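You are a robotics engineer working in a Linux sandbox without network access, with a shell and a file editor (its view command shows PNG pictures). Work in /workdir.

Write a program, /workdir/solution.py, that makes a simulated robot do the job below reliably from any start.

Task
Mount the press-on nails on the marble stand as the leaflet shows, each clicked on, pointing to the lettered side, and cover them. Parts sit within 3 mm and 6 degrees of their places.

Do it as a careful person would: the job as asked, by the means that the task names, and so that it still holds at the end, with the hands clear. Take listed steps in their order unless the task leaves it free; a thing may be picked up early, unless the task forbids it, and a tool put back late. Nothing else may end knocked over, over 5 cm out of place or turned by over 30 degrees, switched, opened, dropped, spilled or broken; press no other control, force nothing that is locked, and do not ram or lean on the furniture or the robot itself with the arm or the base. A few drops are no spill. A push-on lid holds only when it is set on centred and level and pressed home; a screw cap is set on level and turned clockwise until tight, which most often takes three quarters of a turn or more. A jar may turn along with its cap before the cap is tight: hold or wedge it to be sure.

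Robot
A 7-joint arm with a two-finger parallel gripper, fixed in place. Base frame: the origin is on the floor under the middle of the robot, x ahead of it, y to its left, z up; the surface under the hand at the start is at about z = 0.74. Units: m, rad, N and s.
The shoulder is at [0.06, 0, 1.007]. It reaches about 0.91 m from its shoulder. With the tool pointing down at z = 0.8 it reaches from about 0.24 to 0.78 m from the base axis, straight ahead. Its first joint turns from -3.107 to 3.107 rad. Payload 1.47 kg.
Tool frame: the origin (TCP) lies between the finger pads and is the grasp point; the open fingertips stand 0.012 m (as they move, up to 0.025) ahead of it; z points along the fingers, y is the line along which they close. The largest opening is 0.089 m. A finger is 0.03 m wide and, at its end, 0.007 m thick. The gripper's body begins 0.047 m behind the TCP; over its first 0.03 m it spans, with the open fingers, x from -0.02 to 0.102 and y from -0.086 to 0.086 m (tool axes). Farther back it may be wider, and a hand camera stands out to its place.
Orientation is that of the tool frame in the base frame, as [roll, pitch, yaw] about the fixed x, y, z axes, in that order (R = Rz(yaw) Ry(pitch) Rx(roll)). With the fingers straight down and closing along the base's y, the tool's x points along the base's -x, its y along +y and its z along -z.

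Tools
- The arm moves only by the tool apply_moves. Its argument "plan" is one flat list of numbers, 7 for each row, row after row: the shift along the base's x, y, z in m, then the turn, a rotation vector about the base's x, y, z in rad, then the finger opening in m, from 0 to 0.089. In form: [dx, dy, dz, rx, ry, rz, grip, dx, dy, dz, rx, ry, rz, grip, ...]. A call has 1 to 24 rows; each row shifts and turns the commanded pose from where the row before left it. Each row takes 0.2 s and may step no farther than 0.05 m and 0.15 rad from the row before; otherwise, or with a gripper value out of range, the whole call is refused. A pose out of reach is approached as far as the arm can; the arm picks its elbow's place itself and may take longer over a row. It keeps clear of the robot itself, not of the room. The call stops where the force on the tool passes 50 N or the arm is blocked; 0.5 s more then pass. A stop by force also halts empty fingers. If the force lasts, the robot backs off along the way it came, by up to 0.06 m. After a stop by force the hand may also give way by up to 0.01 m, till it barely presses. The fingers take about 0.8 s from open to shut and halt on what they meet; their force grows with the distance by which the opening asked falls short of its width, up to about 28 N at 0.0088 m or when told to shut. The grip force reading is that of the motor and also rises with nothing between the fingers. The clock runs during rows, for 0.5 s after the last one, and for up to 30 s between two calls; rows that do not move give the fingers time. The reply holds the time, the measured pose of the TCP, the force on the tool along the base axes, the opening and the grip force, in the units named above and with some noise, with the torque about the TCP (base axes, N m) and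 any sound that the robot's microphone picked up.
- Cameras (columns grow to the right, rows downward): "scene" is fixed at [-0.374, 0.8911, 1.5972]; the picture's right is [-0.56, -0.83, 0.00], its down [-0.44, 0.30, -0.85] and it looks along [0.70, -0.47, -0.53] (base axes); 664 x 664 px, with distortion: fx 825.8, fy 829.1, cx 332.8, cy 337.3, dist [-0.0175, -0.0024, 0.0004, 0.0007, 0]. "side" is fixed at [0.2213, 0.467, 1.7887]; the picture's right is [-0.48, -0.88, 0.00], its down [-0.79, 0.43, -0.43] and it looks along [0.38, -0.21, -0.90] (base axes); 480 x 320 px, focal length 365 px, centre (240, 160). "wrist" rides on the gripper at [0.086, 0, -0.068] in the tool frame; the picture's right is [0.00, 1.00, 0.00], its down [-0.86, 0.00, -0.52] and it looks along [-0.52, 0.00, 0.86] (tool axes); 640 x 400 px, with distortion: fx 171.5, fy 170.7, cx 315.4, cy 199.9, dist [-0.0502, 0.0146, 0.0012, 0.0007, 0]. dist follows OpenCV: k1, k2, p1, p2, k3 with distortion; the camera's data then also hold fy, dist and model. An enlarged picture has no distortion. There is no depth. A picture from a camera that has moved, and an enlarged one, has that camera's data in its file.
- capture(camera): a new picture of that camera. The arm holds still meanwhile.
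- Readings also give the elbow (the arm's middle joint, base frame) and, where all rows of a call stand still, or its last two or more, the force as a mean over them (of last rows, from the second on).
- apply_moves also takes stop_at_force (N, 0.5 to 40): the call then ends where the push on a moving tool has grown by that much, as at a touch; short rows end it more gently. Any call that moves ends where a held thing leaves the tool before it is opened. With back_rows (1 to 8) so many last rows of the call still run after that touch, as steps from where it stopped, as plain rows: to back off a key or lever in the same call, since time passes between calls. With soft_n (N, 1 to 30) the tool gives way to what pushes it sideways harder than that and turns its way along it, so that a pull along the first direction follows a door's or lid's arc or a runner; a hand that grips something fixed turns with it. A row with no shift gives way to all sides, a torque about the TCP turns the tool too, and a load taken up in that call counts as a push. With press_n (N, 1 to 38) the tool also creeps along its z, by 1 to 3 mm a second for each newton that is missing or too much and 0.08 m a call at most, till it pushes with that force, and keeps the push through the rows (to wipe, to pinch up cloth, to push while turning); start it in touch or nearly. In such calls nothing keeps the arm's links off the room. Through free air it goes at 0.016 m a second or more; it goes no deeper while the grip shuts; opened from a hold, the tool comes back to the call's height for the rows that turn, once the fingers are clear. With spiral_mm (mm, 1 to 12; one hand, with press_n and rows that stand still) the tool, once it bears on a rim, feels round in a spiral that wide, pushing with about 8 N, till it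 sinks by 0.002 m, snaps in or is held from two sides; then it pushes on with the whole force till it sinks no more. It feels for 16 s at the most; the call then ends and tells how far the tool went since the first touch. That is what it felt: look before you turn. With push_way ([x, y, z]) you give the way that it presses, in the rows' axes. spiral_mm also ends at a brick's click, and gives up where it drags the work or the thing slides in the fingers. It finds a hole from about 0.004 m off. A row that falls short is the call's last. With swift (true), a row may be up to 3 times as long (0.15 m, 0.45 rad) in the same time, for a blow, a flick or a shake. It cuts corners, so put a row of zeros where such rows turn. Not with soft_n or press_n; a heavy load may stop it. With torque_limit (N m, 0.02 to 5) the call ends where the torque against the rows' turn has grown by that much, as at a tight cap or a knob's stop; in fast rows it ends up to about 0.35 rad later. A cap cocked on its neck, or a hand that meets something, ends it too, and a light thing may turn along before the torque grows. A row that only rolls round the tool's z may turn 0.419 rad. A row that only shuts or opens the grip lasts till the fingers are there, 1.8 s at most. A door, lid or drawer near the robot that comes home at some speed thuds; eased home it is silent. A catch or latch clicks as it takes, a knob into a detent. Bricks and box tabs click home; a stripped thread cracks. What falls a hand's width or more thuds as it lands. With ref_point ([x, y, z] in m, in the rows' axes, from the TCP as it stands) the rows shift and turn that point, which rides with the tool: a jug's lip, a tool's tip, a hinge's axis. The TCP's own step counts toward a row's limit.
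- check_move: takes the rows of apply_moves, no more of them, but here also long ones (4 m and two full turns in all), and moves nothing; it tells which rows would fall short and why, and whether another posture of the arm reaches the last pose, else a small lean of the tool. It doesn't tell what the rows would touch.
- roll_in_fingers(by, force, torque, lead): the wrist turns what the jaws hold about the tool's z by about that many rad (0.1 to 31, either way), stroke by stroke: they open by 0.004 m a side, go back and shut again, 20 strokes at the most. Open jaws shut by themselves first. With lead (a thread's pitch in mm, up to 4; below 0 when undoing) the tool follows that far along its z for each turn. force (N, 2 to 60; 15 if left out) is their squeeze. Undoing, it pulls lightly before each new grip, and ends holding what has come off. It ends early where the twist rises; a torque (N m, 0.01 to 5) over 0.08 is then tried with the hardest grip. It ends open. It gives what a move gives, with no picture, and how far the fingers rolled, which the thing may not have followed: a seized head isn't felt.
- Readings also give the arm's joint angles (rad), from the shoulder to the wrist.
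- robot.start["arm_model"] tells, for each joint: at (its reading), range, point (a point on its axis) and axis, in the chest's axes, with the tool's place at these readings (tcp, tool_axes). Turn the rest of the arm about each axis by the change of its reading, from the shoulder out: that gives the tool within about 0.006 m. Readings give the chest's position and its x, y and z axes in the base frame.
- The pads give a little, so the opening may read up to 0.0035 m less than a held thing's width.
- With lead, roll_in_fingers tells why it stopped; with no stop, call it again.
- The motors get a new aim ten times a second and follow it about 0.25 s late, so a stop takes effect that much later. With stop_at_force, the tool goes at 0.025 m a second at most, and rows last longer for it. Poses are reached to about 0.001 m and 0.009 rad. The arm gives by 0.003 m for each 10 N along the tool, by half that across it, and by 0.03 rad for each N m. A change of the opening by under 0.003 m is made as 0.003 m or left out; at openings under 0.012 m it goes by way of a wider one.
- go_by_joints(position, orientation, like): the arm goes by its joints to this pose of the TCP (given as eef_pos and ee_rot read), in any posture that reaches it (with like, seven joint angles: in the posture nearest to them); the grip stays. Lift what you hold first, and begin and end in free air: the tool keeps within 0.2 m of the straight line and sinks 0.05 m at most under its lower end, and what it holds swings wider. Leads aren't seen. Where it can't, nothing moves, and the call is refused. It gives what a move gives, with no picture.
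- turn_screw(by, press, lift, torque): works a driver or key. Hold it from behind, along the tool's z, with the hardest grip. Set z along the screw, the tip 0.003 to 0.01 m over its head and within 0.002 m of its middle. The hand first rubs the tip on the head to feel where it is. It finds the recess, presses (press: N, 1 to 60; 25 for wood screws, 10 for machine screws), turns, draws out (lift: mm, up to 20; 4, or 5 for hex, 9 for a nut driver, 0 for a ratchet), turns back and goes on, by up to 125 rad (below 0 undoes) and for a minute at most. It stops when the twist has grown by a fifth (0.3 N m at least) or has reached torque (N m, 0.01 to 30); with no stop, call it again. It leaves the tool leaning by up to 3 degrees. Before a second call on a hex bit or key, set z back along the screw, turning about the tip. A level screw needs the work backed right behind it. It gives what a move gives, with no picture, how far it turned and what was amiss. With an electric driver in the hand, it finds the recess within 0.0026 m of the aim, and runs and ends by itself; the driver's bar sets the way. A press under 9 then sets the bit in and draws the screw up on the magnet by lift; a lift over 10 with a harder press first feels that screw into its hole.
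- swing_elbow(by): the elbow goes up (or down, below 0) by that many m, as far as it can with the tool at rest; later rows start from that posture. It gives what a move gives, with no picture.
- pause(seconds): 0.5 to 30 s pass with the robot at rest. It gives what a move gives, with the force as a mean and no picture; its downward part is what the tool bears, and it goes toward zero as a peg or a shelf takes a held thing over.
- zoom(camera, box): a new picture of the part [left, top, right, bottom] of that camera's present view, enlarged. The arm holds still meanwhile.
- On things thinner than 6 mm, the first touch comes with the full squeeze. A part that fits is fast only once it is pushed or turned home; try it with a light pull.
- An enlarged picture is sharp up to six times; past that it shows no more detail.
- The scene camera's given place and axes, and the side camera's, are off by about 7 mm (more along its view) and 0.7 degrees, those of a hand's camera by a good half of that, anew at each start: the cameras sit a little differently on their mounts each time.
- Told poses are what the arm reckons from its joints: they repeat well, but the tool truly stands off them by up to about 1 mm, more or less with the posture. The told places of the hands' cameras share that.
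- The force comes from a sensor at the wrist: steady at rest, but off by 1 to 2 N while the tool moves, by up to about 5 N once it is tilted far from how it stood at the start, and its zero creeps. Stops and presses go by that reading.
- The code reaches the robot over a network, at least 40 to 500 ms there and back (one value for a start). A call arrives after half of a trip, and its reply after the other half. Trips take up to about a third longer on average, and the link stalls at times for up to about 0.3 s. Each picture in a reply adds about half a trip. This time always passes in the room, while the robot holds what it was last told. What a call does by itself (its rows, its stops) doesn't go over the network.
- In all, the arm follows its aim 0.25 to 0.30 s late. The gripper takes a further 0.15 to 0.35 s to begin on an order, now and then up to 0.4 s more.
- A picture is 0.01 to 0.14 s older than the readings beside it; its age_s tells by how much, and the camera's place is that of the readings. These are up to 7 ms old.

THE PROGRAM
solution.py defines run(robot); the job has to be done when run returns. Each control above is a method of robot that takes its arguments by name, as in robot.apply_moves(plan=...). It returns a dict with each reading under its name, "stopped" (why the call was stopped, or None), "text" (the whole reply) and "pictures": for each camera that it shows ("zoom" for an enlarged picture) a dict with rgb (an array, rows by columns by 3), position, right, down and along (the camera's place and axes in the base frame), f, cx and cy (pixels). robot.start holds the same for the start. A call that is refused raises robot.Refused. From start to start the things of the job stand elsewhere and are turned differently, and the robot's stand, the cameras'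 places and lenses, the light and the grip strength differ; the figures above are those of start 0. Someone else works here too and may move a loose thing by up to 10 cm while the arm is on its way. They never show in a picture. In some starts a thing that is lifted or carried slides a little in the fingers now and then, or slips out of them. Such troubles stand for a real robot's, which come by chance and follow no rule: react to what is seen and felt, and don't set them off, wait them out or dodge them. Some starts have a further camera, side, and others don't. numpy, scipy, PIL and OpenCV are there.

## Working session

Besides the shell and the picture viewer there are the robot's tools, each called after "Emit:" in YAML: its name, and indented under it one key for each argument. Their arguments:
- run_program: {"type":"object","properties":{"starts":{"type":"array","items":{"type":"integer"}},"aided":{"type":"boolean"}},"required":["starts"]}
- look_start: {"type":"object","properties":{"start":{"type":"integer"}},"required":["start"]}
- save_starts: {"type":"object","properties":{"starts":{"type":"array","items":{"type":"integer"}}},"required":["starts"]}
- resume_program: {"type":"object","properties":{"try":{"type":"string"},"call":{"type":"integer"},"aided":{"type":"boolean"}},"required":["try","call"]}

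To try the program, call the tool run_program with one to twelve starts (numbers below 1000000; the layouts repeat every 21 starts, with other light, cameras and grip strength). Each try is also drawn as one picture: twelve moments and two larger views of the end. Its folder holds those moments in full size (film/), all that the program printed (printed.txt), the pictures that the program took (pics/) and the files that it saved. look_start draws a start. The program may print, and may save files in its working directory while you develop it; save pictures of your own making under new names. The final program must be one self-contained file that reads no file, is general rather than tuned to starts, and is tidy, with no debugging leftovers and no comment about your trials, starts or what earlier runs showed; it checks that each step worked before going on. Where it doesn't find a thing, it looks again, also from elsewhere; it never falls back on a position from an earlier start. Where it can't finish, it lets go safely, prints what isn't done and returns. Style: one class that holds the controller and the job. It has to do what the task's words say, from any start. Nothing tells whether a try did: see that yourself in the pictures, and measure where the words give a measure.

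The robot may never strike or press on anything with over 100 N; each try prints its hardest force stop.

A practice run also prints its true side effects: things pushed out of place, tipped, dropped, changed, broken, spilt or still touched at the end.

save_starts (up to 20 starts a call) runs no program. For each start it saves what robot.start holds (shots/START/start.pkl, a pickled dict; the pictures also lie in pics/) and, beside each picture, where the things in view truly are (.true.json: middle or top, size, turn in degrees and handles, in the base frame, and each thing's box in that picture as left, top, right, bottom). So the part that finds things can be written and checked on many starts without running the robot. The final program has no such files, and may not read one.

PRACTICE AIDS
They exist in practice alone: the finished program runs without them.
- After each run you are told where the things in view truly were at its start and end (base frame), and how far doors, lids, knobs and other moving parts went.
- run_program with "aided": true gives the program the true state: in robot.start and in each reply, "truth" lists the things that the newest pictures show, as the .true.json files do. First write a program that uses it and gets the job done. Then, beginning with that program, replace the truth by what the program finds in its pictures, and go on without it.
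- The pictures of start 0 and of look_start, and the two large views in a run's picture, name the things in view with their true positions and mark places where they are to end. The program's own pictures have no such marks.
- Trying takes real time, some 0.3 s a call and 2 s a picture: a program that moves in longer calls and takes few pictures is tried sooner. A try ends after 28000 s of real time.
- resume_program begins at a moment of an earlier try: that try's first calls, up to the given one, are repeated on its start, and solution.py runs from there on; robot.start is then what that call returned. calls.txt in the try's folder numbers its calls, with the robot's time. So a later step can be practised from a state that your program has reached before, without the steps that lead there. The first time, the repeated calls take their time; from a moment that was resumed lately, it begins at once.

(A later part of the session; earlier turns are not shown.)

```bash
cd /workdir && ls && wc -l src/*.py && cat build.sh && cat src/a_head.py
```

```text
_m.py
_s.py
build.sh
cal.pkl
crop.py
data.py
dbg.py
devlib.py
dump.py
e.py
e0.py
e1.py
f1.py
f2.py
f3.py
lg.sh
m.png
mk.sh
mont.py
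off.py
p1.py
p2.py
p3.py
pics
res.pkl
runs
sb.sh
shots
solution.py
src
src_v0
src_v1
src_v2
st.pkl
start0
t1.py
t10.py
t2.py
t3.py
t4.py
t5.py
t6.py
t7.py
t8.py
t9.py
u1.py
u10.py
u11.py
u2.py
u3.py
u4.py
u5.py
u6.py
u7.py
u8.py
u9.py
w1.py
w10.py
w2.py
w3.py
w4.py
w5.py
w6.py
w7.py
w8.py
w9.py
x1.npy
x2.npy
  223 src/a_head.py
  299 src/b_motion.py
   97 src/c_camera.py
  255 src/d_vision.py
   44 src/dev_collect.py
  100 src/dev_log.py
   81 src/e_survey.py
  140 src/f_grasp.py
  173 src/g_find.py
  374 src/h_job.py
   18 src/x_comp.py
 1804 total
#!/bin/sh
cd /workdir; cat src/a_head.py > _s.py; echo >> _s.py
cat src/b_motion.py src/c_camera.py src/d_vision.py src/e_survey.py src/f_grasp.py src/g_find.py src/h_job.py >> _s.py
if [ "$1" = dev ]; then cat _s.py src/dev_log.py $2 > solution.py; else cp _s.py solution.py; fi
python3 -c "import solution"; wc -l solution.py
"""Mounts five press-on nails on their marble stand and covers them.

Every part is located by fitting its known outline to enlarged pictures of the
hand camera.  Parts that lie tipped over or cannot be taken from straight above
are first stood up in front of the stand.  Units are m, rad and N; shapes are
written in mm.
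"""
from collections import Counter
from dataclasses import dataclass
from itertools import product
from types import SimpleNamespace as Record

import cv2
import numpy as np
from scipy.spatial.transform import Rotation

MM = 0.001
DEG = np.pi / 180
UP = np.array([0.0, 0.0, 1.0])

# Nails in the leaflet's order, thumb to little finger: length and width.
NAILS = {"red": (33, 15.8), "pink": (30, 13), "white": (32, 14), "purple": (30, 12.8), "blue": (26, 12)}
# Cross-sections of a shell: place along it, half width, arch (as shares) and ridge height.
SHELL = [(-.42, .22, .05, 15.8), (-.38, .36, .15, 15.7), (-.28, .495, .3, 16.2), (-.12, .5, .3, 16.6),
         (.04, .51, .31, 16.6), (.22, .45, .25, 16.3), (.38, .34, .14, 15.6), (.5, .2, .05, 14.9),
         (.58, .05, .01, 14.6)]
# Turned shapes as convex pieces of (radius, height).
SOCKET = [(5.85, 0), (6.25, .4), (6.25, 13.4)]
HOLDER = [[(9, 0), (9.85, .8), (9.85, 13.7), (6.1, 17.8)], [(6.1, 17.8), (6.1, 34)],
          [(8.1, 34), (8.85, 34.8), (8.85, 37.2), (8.1, 38)], [(3.25, 38), (3.25, 45), (2.25, 46)]]
KNOB = [(8, 66), (8, 84)]
MARBLE = (250, 80, 0, 20)
PLATE = (220, 48, 20, 27)
BOARD = (280, 90, 0, 8)
COVER = (228, 56, 0, 66)
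LEAFLET = (420, 297, 63 * DEG)
# Roll and pitch, in degrees, at which things come to rest.
RESTS = {"holder": [(0, 0), (92, 0)], "cover": [(0, 0)]}
NAIL_RESTS = [(0, 0), (90, 0), (-90, 0), (132, 0), (-132, 0), (165, 0), (-165, 0), (0, -70), (0, 48)]
HOLE_PITCH = 44 * MM
SEATS = dict(zip(NAILS, range(-2, 3)), cover=0)
PEGS = [(55 * i, -12) for i in range(-2, 3)]
# Heights on the stand, in mm: of the foot of a seated thing, and of the rim on which it stops when it is set off centre.
FITS = {"holder": (20, 27), "cover": (20, 27), **dict.fromkeys(NAILS, (58, 66))}
SKIN = 1.5 * MM
# How far the joints give (rad for each N m), and the hand itself along and about its axes (m for each N, rad for each N m).
JOINT_GIVE = np.repeat([1.2e-3, 1.85e-3], (4, 3))
HAND_GIVE = np.diag([0.15 * MM, 0.15 * MM, 0.3 * MM, 0.03, 0.03, 0.03])
WIDE_OPEN = 0.089
# Room between each open pad and a part, with its cost, and the leans that the hand can take just above a top.
ROOMS = ((6 * MM, 0.0), (3.5 * MM, 0.5), (2 * MM, 1.3))
LEANS = np.arange(-62, 39, 4) * DEG
# Colours as log(red / green) and log(blue / green), with the table top as the white balance's reference.
TABLE_TINT = np.array([0.91, 1.0, 0.935])
COLOURS = {"table": [(-.09, -.07), (-.09, .02)], "mat": [(-.25, .36), (-.14, .22), (-.05, .1)],
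           "wood": [(.09, -.21), (.2, -.36)], "cloth": [(.14, .25)], "white": [(.035, -.03)],
           "holder": [(.03, -.47), (.22, -.58), (.35, -.9)], "red": [(.95, 0), (.7, -.2)], "pink": [(.4, .12)],
           "purple": [(.42, .58)], "blue": [(-.5, .44), (-.41, .35)], "dark": []}
# How things show in a picture: colours, thinnest stripe (mm), least and most area (square mm), height (mm).
LOOKS = {"cover": (["holder", "wood"], 2, 100, 700, 75), "holder": (["holder"], 2, 50, 2500, 22),
         **{kind: ([kind], 1.5, 14, 700, 12) for kind in ("red", "purple", "pink", "blue")},
         "white": (["white"], 5, 50, 700, 10)}
MAP_STEP = 2 * MM
MAP_GRID = np.dstack(np.meshgrid(np.arange(0.1, 1.1, MAP_STEP), np.arange(-0.85, 0.85, MAP_STEP)))
CLASS = {name: index for index, name in enumerate(COLOURS)}


@dataclass(eq=False)
class Thing:
    """Something on the table: its origin is the middle of its foot, and a nail's x axis points to its tip."""
    kind: str
    name: str
    place: np.ndarray
    axes: np.ndarray
    share: float = 0.0
    lift: float = 0.0
    seat: int = None
    clicked: bool = False
    place_in_hand: np.ndarray = None
    axes_in_hand: np.ndarray = None


class Setback(Exception):
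    """A step did not work and has to be tried afresh."""


def turn(vector):
    return Rotation.from_rotvec(vector).as_matrix()


def rotvec(matrix):
    return Rotation.from_matrix(matrix).as_rotvec()


def unit(vector):
    return vector / (np.linalg.norm(vector, axis=-1, keepdims=True) + 1e-12)


def heading(vector):
    return np.arctan2(vector[1], vector[0])


def wrap(angle):
    return (angle + np.pi) % (2 * np.pi) - np.pi


def level(yaw):
    return np.array([np.cos(yaw), np.sin(yaw), 0.0])


def hand_axes(yaw, lean=0.0):
    """Fingers down, camera looking towards yaw; a positive lean lowers the camera's side."""
    return turn(yaw * UP) @ turn([0, -lean, 0]) @ np.diag([-1.0, 1.0, -1.0])


def fingertip(opening):
    """How far the fingertips stand ahead of the TCP."""
    return np.sqrt(0.055 ** 2 - ((opening - 0.017) / 2) ** 2) - 0.0299


def turned(profile, sides=40):
    angles = np.arange(sides) * 2 * np.pi / sides
    return np.array([[r * np.cos(a), r * np.sin(a), z] for r, z in profile for a in angles]) * MM


def cuboid(length, width, bottom, top):
    return np.array([[x * length, y * width, z] for x in (-.5, .5) for y in (-.5, .5) for z in (bottom, top)]) * MM


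def shell(length, width):
    points = []
    for along, half, arch, ridge in SHELL:
        points += [[along * length, c * half * width, ridge - arch * width * c * c]
                   for c in (-1, -.75, -.4, 0, .4, .75, 1)]
        points += [[along * length, c * half * width, ridge - arch * width - .7] for c in (-.95, .95)]
    return np.array(points) * MM


def wires(*box):
    """The edges of a box, cut into short runs of ten points each."""
    points, runs = cuboid(*box), []
    for i, bit in product(range(8), (1, 2, 4)):
        if not i & bit:
            count = round(np.linalg.norm(points[i | bit] - points[i]) / 0.028)
            runs.append(np.linspace(points[i], points[i | bit], 10 * count + 2)[1:-1].reshape(count, 10, 3))
    return np.vstack(runs)


def sheet(length, height, slope):
    return cuboid(length, 1, 0, height) @ turn([np.pi / 2 - slope, 0, 0])


def colour_table():
    """The nearest colour for each pair of log ratios, in steps of 0.01 from -1.28 on."""
    grid = np.moveaxis(np.mgrid[-128:128, -128:128], 0, -1) / 100
    owners, tints = zip(*[(CLASS[name], tint) for name in COLOURS for tint in COLOURS[name]])
    return np.array(owners, np.uint8)[np.linalg.norm(grid[:, :, None] - tints, axis=-1).argmin(-1)]


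def disc(diameter):
    return cv2.getStructuringElement(cv2.MORPH_ELLIPSE, (int(diameter) // 2 * 2 + 1,) * 2)


def paint(mask, pixels, value=1):
    """Fills the convex hull of some pixels."""
    hull = cv2.convexHull(np.clip(pixels, -30000, 30000).astype(np.float32))
    return cv2.fillConvexPoly(mask, np.round(hull * 16).astype(np.int32), value, shift=4)


def pose(kind, place, axes):
    return Thing(kind, f"{kind} nail" if kind in NAILS else kind, np.array(place, float), np.array(axes, float))


def tilt(thing):
    return np.arccos(np.clip(thing.axes[2, 2], -1, 1))


def corners(thing, pieces=None):
    """The points of each convex piece of a thing, in the base frame."""
    return [piece @ thing.axes.T + thing.place for piece in pieces or SHAPES[thing.kind]]


def middle(thing):
    return thing.place + thing.axes[:, 2] * {"holder": 22, "cover": 75}.get(thing.kind, 10) * MM


NEAREST_COLOUR = colour_table()
COVER_WIRES = np.vstack([wires(228, 56, 0, 65), wires(225, 53, 0, 63.5)])
SHAPES = {colour: [shell(*size), turned(SOCKET)] for colour, size in NAILS.items()}
SHAPES.update(holder=[turned(piece) for piece in HOLDER], hole=[turned([(10.5, PLATE[3])])],
              stand=[cuboid(*PLATE)], board=[cuboid(*BOARD)],
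              cover=[turned(KNOB, 8)], case=[cuboid(*COVER)], marble=[cuboid(*MARBLE)],
              leaflet=[sheet(*LEAFLET)], fingertips=[cuboid(1, 12.4, -8, 0) + (14.5 * MM, 0, fingertip(0))])


class NailDisplay:
    """The arm's controller and the job."""

    def __init__(self, robot):
        self.robot = robot
        start = robot.start
        model, chest = start["arm_model"], np.array(start["chest position"])
        self.arm = Record(at=np.array(model["at"]), points=np.array(model["point"]) + chest,
                          axes=unit(np.array(model["axis"])), tcp=np.array(model["tcp"]) + chest,
                          tool=Rotation.from_matrix(np.transpose(model["tool_axes"])).as_matrix(),
                          low=np.array(model["range"])[:, 0], high=np.array(model["range"])[:, 1])
        self.shoulder = self.arm.points[0]
        self.grip = min(start["width"], WIDE_OPEN)
        self.held = self.ignored = None
        self.snapped = False
        self.task, self.failures = None, Counter()
        self.chance = np.random.default_rng(0)
        self.read(start)
        self.lens = start["pictures"]["wrist"]
        self.mount_place = self.axes.T @ (self.lens["position"] - self.tcp)
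        self.mount_axes = self.axes.T @ self.camera_axes(self.lens)
        self.mount_error = np.zeros(6)
        self.balance = self.dim = self.table_top = None
        self.table, self.haze = 0.74, 0
        self.calibrated = self.stand_moved = False
        self.stand = self.cover = self.leaflet = self.last_seen = None
        self.parts, self.boards, self.clutter = [], [], []
```

```bash
cd /workdir && cat src/b_motion.py src/c_camera.py
```

```text
    # ---- Kinematics and clearance

    def forward(self, joints):
        """Tool pose, joint points and joint axes for rows of joint angles."""
        arm = self.arm
        axes, shift = np.tile(np.eye(3), (len(joints), 1, 1)), np.zeros((len(joints), 3))
        points, directions = [], []
        for i in range(7):
            points.append(axes @ arm.points[i] + shift)
            directions.append(axes @ arm.axes[i])
            axes = axes @ turn(np.outer(joints[:, i] - arm.at[i], arm.axes[i]))
            shift = points[-1] - axes @ arm.points[i]
        return axes @ arm.tcp + shift, axes @ arm.tool, np.stack(points, 1), np.stack(directions, 1)

    def inverse(self, tcp, axes, seeds, rounds=30):
        """Joint angles near the seeds for tool poses, and by how much they miss."""
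        joints = np.array(seeds, float)
        low, high = self.arm.low + 0.1, self.arm.high - 0.1
        low[3], low[6], high[6] = 0.6, -9, 9
        for _ in range(rounds):
            at, now, points, directions = self.forward(joints)
            miss = np.c_[tcp - at, 0.25 * rotvec(axes @ now.transpose(0, 2, 1))]
            jacobian = np.concatenate([np.cross(directions, at[:, None] - points), 0.25 * directions], 2)
            normal = jacobian.transpose(0, 2, 1) @ jacobian + 3e-4 * np.eye(6)
            step = (jacobian @ np.linalg.solve(normal, miss[..., None]))[..., 0]
            joints = np.clip(joints + step / np.maximum(1, np.abs(step).max(1, keepdims=True) / 0.35), low, high)
        return joints, np.linalg.norm(miss, axis=1)

    def compliance(self):
        """How the tool shifts and turns under the force and the torque that it bears."""
        tcp, axes, points, directions = (part[0] for part in self.forward(self.joints[None]))
        jacobian, both = np.c_[np.cross(directions, tcp - points), directions].T, np.kron(np.eye(2), axes)
        return (jacobian * JOINT_GIVE) @ jacobian.T + both @ HAND_GIVE @ both.T

    def postures(self, tcp, axes):
        """The best posture for each tool pose and its cost, which is infinite where there is none."""
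        swings = (-1.3, -0.7, 0, 0.7, 1.3)
        count = len(swings) + 1
        seeds = np.array([row for p in tcp for row in [self.joints] + [
            [heading(p - self.shoulder) + 1.2 * k, -0.1 - 0.5 * abs(k), -0.9 * k, 1.9, -0.5 * k, 1.4, 0]
            for k in swings]])
        tcp, axes = np.repeat(tcp, count, 0), np.repeat(axes, count, 0)
        rest = self.forward(seeds)[1].transpose(0, 2, 1) @ axes
        seeds[:, 6] += np.arctan2(rest[:, 1, 0] - rest[:, 0, 1], rest[:, 0, 0] + rest[:, 1, 1])
        joints, miss = self.inverse(tcp, axes, seeds)
        joints[:, 6] = wrap(joints[:, 6])
        elbow = self.forward(joints)[2][:, 3, 2]
        margin = np.minimum(joints - self.arm.low, self.arm.high - joints).min(1)
        gap = self.arm_clearance(joints, self.solids())
        cost = (0.15 * np.abs(joints - self.joints).sum(1) + 10 * np.maximum(0, 0.45 - margin)
                + 3 * np.maximum(0, 1.0 - joints[:, 3]) + 3 * np.maximum(0, 0.5 - np.abs(joints[:, 5]))
                + 6 * np.maximum(0, self.shoulder[2] + 0.17 - elbow) + 60 * np.maximum(0, 0.03 - gap))
        cost[(miss > 1 * MM) | (margin < 0.2) | (gap < 5 * MM)] = np.inf
        best = cost.reshape(-1, count).argmin(1) + np.arange(0, len(cost), count)
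        return joints[best], cost[best]

    @staticmethod
    def solid(thing, length, width, bottom, top, rounding=0, offset=(0, 0)):
        """A box with rounded upright edges that rides with a thing."""
        centre = thing.place + thing.axes @ np.array([*offset, (bottom + top) / 2]) * MM
        return Record(axes=thing.axes, centre=centre, rounding=rounding * MM,
                      half=np.array([length, width, top - bottom]) * MM / 2)

    def scenery(self):
        """The tall things that have no part in the job."""
        if self.leaflet is None:
            return []
        sloping = pose("leaflet", self.leaflet.place, self.leaflet.axes @ turn([LEAFLET[2] - np.pi / 2, 0, 0]))
        return self.clutter + [self.solid(sloping, LEAFLET[0] + 6, 170, -60, LEAFLET[1] + 3, offset=(0, 83))]

    def floors(self):
        """What parts may rest on, with the tops set low, since fingertips work close above them."""
        boxes = [(pose("table", self.table * UP, np.eye(3)), (5000, 5000, 0, self.haze))]
        boxes += [(board, BOARD) for board in self.boards]
        boxes += [(self.stand, box) for box in (MARBLE, PLATE) if self.stand]
        return [self.solid(thing, *box[:2], -500, box[3] - SKIN / MM) for thing, box in boxes]

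    def obstacles(self, without=None):
        """What the hand must not brush."""
        found = self.scenery()
        nails = [part.place for part in self.parts if part.kind in NAILS and part.seat is None]
        if nails and self.boards:
            board = min(self.boards, key=lambda board: np.linalg.norm(nails - board.place, axis=1).min())
            found += [self.solid(board, 6.5, 6.5, 0, 15, 3.2, peg) for peg in PEGS]
        return found + [solid for thing in self.things() if thing not in (without, self.held, self.ignored)
                        for solid in self.bulk(thing)]

    def bulk(self, thing):
        if thing.kind == "cover":
            return [self.solid(thing, *COVER), self.solid(thing, 16, 16, 66, 84, 8)]
        if thing.kind == "holder":
            return [self.solid(thing, 20, 20, 0, 38, 10), self.solid(thing, 7, 7, 38, 46, 3.5)]
        length, width = NAILS[thing.kind]
        return [self.solid(thing, 13, 13, 0, 14, 6.5), self.solid(thing, length, width, 11, 17, 5, (0.08 * length, 0))]

    def solids(self, without=None):
        return self.floors() + self.obstacles(without)

    def things(self):
        return self.parts + [self.cover] * bool(self.cover)

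    def floor(self, points):
        """The height of what lies under points."""
        height = np.full(points.shape[:-1], self.table)
        for solid in self.floors()[1:]:
            over = (np.abs((points - solid.centre) @ solid.axes) < solid.half - MM)[..., :2].all(-1)
            height[over] = np.maximum(height[over], solid.centre[2] + solid.half[2] + SKIN)
        return height

    @staticmethod
    def distance(points, solids):
        """Signed distance from each point to the nearest solid."""
        nearest = np.full(points.shape[:-1], 1.0)
        flat = points.reshape(-1, 3)
        middle = flat.mean(0)
        spread = np.linalg.norm(flat - middle, axis=1).max()
        for solid in solids:
            if np.linalg.norm(solid.centre - middle) > spread + np.linalg.norm(solid.half) + 0.12:
                continue
            x, y, z = np.moveaxis(np.abs((points - solid.centre) @ solid.axes) - solid.half, -1, 0)
            x, y = x + solid.rounding, y + solid.rounding
            side = np.hypot(np.maximum(x, 0), np.maximum(y, 0)) + np.minimum(np.maximum(x, y), 0) - solid.rounding
            nearest = np.minimum(nearest, np.hypot(np.maximum(side, 0), np.maximum(z, 0))
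                                 + np.minimum(np.maximum(side, z), 0))
        return nearest

    @staticmethod
    def hand_balls(opening):
        """Balls (x, y, z, radius in the tool frame) that cover the fingers, the body and the camera."""
        half, tip = opening / 2 / MM, fingertip(opening) / MM
        balls = []
        for side in (-1, 1):
            balls += [(x, side * (half + y), tip, 0) for x in np.linspace(-15, 15, 9) for y in (0, 3.5, 7)]
            balls += [(x, side * (half + 3.5), tip - z, 3.5) for x in (-12, 12) for z in range(5, 40, 6)]
            balls += [(x, side * (half + 9), tip - z, 4.5) for x in (-4, 4) for z in (12, 20, 28)]
            balls += [(0, side * (half + y), tip - z, r) for y, z, r in ((7, 42, 13), (23, 54, 13), (38, 65, 13))]
        balls += [(0, y, z, r) for y in (-26, 0, 26) for z, r in ((-68, 30), (-95, 34), (-125, 39))]
        balls += [(-41, y, z, 17) for y in (-9, 9) for z in (-89, -107)]
        balls += [(91, 0, -78, 23), (68, 0, -96, 13), (48, 0, -110, 13), (0, 0, -170, 58)]
        return np.array(balls) * MM

    def hand_clearance(self, tcp, axes, opening, solids, load=None):
        """The least gap round the hand, and round the points that it carries, for each tool pose."""
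        balls = self.hand_balls(opening)
        if load is not None:
            balls = np.vstack([balls, np.c_[load, np.zeros(len(load))]])
        points = balls[:, :3] @ axes.transpose(0, 2, 1) + tcp[:, None]
        return (self.distance(points, solids) - balls[:, 3]).min(1)

    def arm_clearance(self, joints, solids):
        """The least gap round the forearm and the wrist for each posture."""
        tcp, axes, points, _ = self.forward(joints)
        balls = [points[:, 3] + (points[:, 4] - points[:, 3]) * share for share in np.linspace(0, 1, 7)]
        balls += [tcp - axes[:, :, 2] * back for back in (0.21, 0.25)]
        return (self.distance(np.stack(balls, 1), solids) - 0.062).min(1)

    def load(self):
        """Points on the held thing, in the tool frame."""
        thing = self.held
        if thing is None:
            return None
        if thing.kind == "cover":
            points = np.array([[x, y, z] for x in np.linspace(-114, 114, 20) for y in (-28, 28) for z in (0, 66)]) * MM
        else:
            points = np.vstack(SHAPES[thing.kind])[::3]
        return points @ thing.axes_in_hand.T + thing.place_in_hand

    # ---- Motion

    def read(self, reply):
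        self.tcp = np.array(reply["eef_pos"], float)
        self.axes = Rotation.from_euler("xyz", reply["ee_rot"]).as_matrix()
        self.joints = np.array(reply["joint angles"], float)
        self.width = reply["width"]
        self.wrench = np.r_[reply["ft_force"], reply["moment"]]
        self.stopped = reply["stopped"]
        self.snapped |= any(sound in str(reply.get("heard")) for sound in ("snap", "click"))
        thing = self.held
        if thing is not None:
            thing.axes, thing.place = self.axes @ thing.axes_in_hand, self.tcp + self.axes @ thing.place_in_hand
            if self.width < 5 * MM:
                raise self.lose(thing, "slipped out of the fingers")

    def settle(self):
        self.read(self.robot.pause(seconds=0.5))

    def rows(self, shift, twist=(0, 0, 0), count=1, **options):
        """Shifts and turns the commanded pose in equal rows; tells whether they all ran."""
        row = [float(value) for value in (*np.divide(shift, count), *np.divide(twist, count), self.grip)]
        for done in range(0, count, 24):
            self.read(self.robot.apply_moves(plan=row * min(24, count - done), **options))
            if self.stopped:
                return False
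        return True

    def move(self, tcp, axes=None, step=0.02, **options):
        """Goes in a straight line; tells whether it got there without a stop."""
        shift = tcp - self.tcp
        twist = np.zeros(3) if axes is None else rotvec(axes @ self.axes.T)
        count = int(np.ceil(max(np.linalg.norm(shift) / step, np.linalg.norm(twist) / 0.1, 1)))
        return self.rows(shift, twist, count, **options)

        self.grip = float(np.clip(opening, 0, WIDE_OPEN))
        self.rows((0, 0, 0))

    def reach(self, tcp, axes=None, within=0.6 * MM):
        """Goes a short way in free air and takes out what the joints' friction leaves over."""
        for _ in range(3):
            if not self.move(tcp, axes, stop_at_force=6) and np.linalg.norm(tcp - self.tcp) > 3 * MM:
                raise Setback("the hand met something on its way")
            self.settle()
            if np.linalg.norm((tcp - self.tcp) * (1, 1, 0.5)) < within:
                break

    def rise(self, height):
        self.move(self.tcp + height * UP, step=0.012)

    def stand_clear(self, opening):
        """Rises as far as the fingers need to move freely, and sets them."""
        spots = self.tcp + np.arange(0, 0.2, 0.01)[:, None] * UP
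        axes, solids = np.array([self.axes] * len(spots)), self.solids()
        gap = np.min([self.hand_clearance(spots, axes, span, solids) for span in np.linspace(self.width, opening, 4)], 0)
        self.move(spots[np.minimum(gap, 0.012).argmax()], step=0.012)
        self.set_grip(opening)

    def feel_down(self, depth, force=2.5, step=MM):
        """Goes straight down till the hand meets something; tells whether it did."""
        goal, met = self.tcp[2] - depth, None
        while self.tcp[2] > goal + 0.3 * MM:
            if self.move(np.r_[self.tcp[:2], goal], step=step, stop_at_force=force):
                self.settle()
                return False
            self.settle()
            if met is not None and met - self.tcp[2] < 0.6 * MM:
                break
            met = self.tcp[2]
        return True

    def route(self, tcp, axes, joints, height, inward):
        """Postures that lead to a pose: up to a height, across (bowed towards the base) and down."""
        start, end = self.tcp.copy(), np.array(tcp)
        start[2], end[2] = max(start[2], height), max(end[2], height)
        change = np.abs(joints - self.joints)
        hops = int(np.ceil(max(change[:6].max() / 0.5, change[6] / 1.5, np.linalg.norm(end - start) / 0.15,
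                               3 if inward else 1)))
        share = np.linspace(0, 1, hops + 1)[:, None]
        seeds = self.joints + share * (joints - self.joints)
        seeds[:, 6] = np.clip(seeds[:, 6], self.arm.low[6] + 0.3, self.arm.high[6] - 0.3)
        places = start + share * (end - start)
        places[:, :2] -= inward * np.sin(np.pi * share) * unit(places[:, :2] - self.shoulder[:2])
        radial = places[:, :2] - self.shoulder[:2]
        places[1:-1, :2] += (unit(radial) * np.maximum(0, 0.27 - np.linalg.norm(radial, axis=1))[:, None])[1:-1]
        path = self.inverse(places, self.forward(seeds)[1], seeds, 15)[0]
        return np.vstack([self.joints, path, joints])

    def route_clearance(self, path, solids):
        """The least gap along a route, less what its two ends lack of a comfortable one."""
        fine = np.vstack([np.linspace(a, b, 7) for a, b in zip(path, path[1:])])
        tcp, axes = self.forward(fine)[:2]
        gap = np.minimum(self.hand_clearance(tcp, axes, self.grip if self.held is None else self.width, solids,
                                             self.load()), self.arm_clearance(fine, solids))
        wanted = np.full(len(gap), 0.018)
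        wanted[:7], wanted[-7:] = min(0.018, gap[0] - 2 * MM), min(0.018, gap[-1] - 2 * MM)
        if np.any(path[1:-1, 6] > self.arm.high[6] - 0.04) or np.any(path[1:-1, 6] < self.arm.low[6] + 0.04):
            return -1.0
        return (gap - wanted).min()

    def travel(self, tcp, axes, joints=None):
        """Goes to a pose in free air by the lowest clear route."""
        if joints is None:
            found, cost = self.postures(tcp[None], axes[None])
            if not np.isfinite(cost[0]):
                raise Setback("a pose is out of reach")
            joints = found[0]
        solids = self.solids()
        lowest = min(self.tcp[2], tcp[2])
        routes = (self.route(tcp, axes, joints, lowest + rise, inward)
                  for rise in (0, 0.02, 0.04, 0.06, 0.09, 0.13, 0.18, 0.25) for inward in (0, 0.1))
        path = next((path for path in routes if self.route_clearance(path, solids) >= 0), None)
        if path is None:
            raise Setback("no clear route was found")
        places, turns = self.forward(path)[:2]
        places[-1], turns[-1] = tcp, axes
        for i in range(1, len(path)):
            if i < len(path) - 1 and min(np.abs(path[i] - ends).max() for ends in (self.joints, joints)) < 0.03:
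                continue
            self.hop(places[i], turns[i], path[i])

    def hop(self, tcp, axes, joints):
        try:
            self.read(self.robot.go_by_joints(
                position=tcp.tolist(), orientation=Rotation.from_matrix(axes).as_euler("xyz").tolist(),
                like=np.clip(joints, self.arm.low, self.arm.high).tolist()))
        except self.robot.Refused:
            self.move(tcp, axes)
        if self.stopped or np.linalg.norm(tcp - self.tcp) > 0.015:
            raise Setback("the arm was held up on its way")

    # ---- Pictures

    @staticmethod
    def camera_axes(picture):
        return Rotation.from_matrix(np.transpose([picture[key] for key in ("right", "down", "along")])).as_matrix()

    def picture(self, target, reach):
        """An enlarged picture of the hand camera that shows this much above and below a point."""
        lens = self.lens
        height, width = lens["rgb"].shape[:2]
        seen = (self.axes @ self.mount_axes).T @ (target - self.tcp - self.axes @ self.mount_place)
        ray = seen[:2] / max(seen[2], 0.02)
        k1, k2 = lens.get("dist", (0, 0))[:2]
        centre = ray * (1 + k1 * (ray @ ray) + k2 * (ray @ ray) ** 2) * lens["f"] + (lens["cx"], lens["cy"])
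        half = np.clip(lens["f"] * reach / max(seen[2], 0.02), height / 12, height / 2) * np.array([width / height, 1])
        centre = np.clip(centre, half, (width, height) - half)
        box = [int(round(value)) for value in (*(centre - half), *(centre + half))]
        shot = self.robot.zoom(camera="wrist", box=box)["pictures"]["zoom"]
        return self.view(shot, self.tcp, self.axes, self.width)

    def view(self, shot, tcp, axes, opening):
        rgb = np.asarray(shot["rgb"], np.float32)
        return Record(rgb=rgb, soft=cv2.GaussianBlur(np.sqrt(rgb), (0, 0), 1.0), f=shot["f"],
                      centre=np.array([shot["cx"], shot["cy"]]), place=np.array(shot["position"], float),
                      axes=self.camera_axes(shot), tcp=tcp, tool=axes, opening=opening, classes=None, anchor=None)

    def eye(self, view, error=None):
        """Where the camera truly stood."""
        error = self.mount_error if error is None else error
        return view.place + view.axes @ error[:3], view.axes @ cv2.Rodrigues(error[3:])[0]

    def project(self, view, points, error=None):
        place, axes = self.eye(view, error)
        seen = (points - place) @ axes
        return seen[..., :2] / np.maximum(seen[..., 2:], 0.01) * view.f + view.centre

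    def ground_point(self, view, pixels, height):
        """Where the rays through pixels meet a level plane."""
        place, axes = self.eye(view)
        flat = (np.asarray(pixels, float) - view.centre) / view.f
        rays = np.concatenate([flat, np.ones_like(flat[..., :1])], -1) @ axes.T
        return place + rays * (height - place[2]) / np.minimum(rays[..., 2:], -0.05)

    def camera_pose(self, target, yaw, slant, distance, above=0.0):
        """The tool pose that sees a point at a slant from the vertical, so far above the picture's middle."""
        pitch = np.arctan2(-self.mount_axes[0, 2], self.mount_axes[2, 2])
        axes = hand_axes(yaw, slant + above - pitch)
        sight = level(yaw) * np.sin(slant) - UP * np.cos(slant)
        return target - distance * sight - axes @ self.mount_place, axes

    def face(self, target, distance, slants=(30, 45), yaws=None, above=0.0):
        """Brings the camera to a clear view of a point."""
        yaws = np.arange(0, 360, 20) * DEG if yaws is None else yaws
        choices = [(yaw, slant * DEG, far, 0.4 * rank + 12 * (far - distance)) for yaw in yaws
                   for rank, slant in enumerate(slants) for far in (distance, distance + 0.04, distance + 0.09)]
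        tcp, axes = map(np.array, zip(*(self.camera_pose(target, *choice[:3], above) for choice in choices)))
        eyes = tcp + axes @ self.mount_place
        sight = target + unit(eyes - target)[:, None] * np.arange(0.012, 0.12, 0.006)[:, None]
        hidden = np.maximum(0, 0.008 - self.distance(sight, self.solids()[1:])).max(1)
        cost = np.array([choice[3] for choice in choices]) + 300 * hidden
        clear = np.flatnonzero(self.hand_clearance(tcp, axes, self.grip, self.solids()) > 0.02)
        if len(clear):
            joints, effort = self.postures(tcp[clear], axes[clear])
            total = cost[clear] + effort
            if np.isfinite(total.min()):
                best = total.argmin()
                self.travel(tcp[clear[best]], axes[clear[best]], joints[best])
                self.settle()
                return
        raise Setback("no clear view was found")

    def sidestep(self):
        """Shifts the camera for the second picture of a pair."""
        spots = self.tcp + np.array([0.06 * side * self.axes[:, 1] + rise * UP for rise in (0.01, 0.05) for side in (1, -1)])
        axes, solids = np.array([self.axes] * len(spots)), self.solids()
        joints, miss = self.inverse(spots, axes, [self.joints] * len(spots))
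        gap = np.minimum(self.hand_clearance(spots, axes, self.grip, solids), self.arm_clearance(joints, solids))
        free = (gap > 0.012) & (miss < MM)
        if not free.any():
            raise Setback("there was no room for a second picture")
        self.move(spots[free.argmax()])
        self.settle()

    def tiles(self):
        """Overlapping pictures of all the table that is in reach, from other places after a search in vain."""
        side = 1 if self.tcp[1] >= 0 else -1
        for radius, slant, yaw in [(0.68, 30, a) for a in (44, 15, -15, -44)] + [(0.37, 8, a) for a in (-40, 0, 40)]:
            if self.failures["search"]:
                radius, slant, yaw = np.array([radius, slant, 1.25 * yaw]) + self.chance.uniform(-1, 1, 3) * (0.06, 8, 12)
            yaw *= side * DEG
            target = np.r_[self.shoulder[:2], self.table] + radius * level(yaw)
            try:
                self.face(target, 0.36 / np.cos(slant * DEG), (slant,), yaw + np.array([0, -10, 10]) * DEG, 20 * DEG)
            except Setback as setback:
                print(f"A view is left out: {setback}.")
            yield self.picture(target, 0.18)
```

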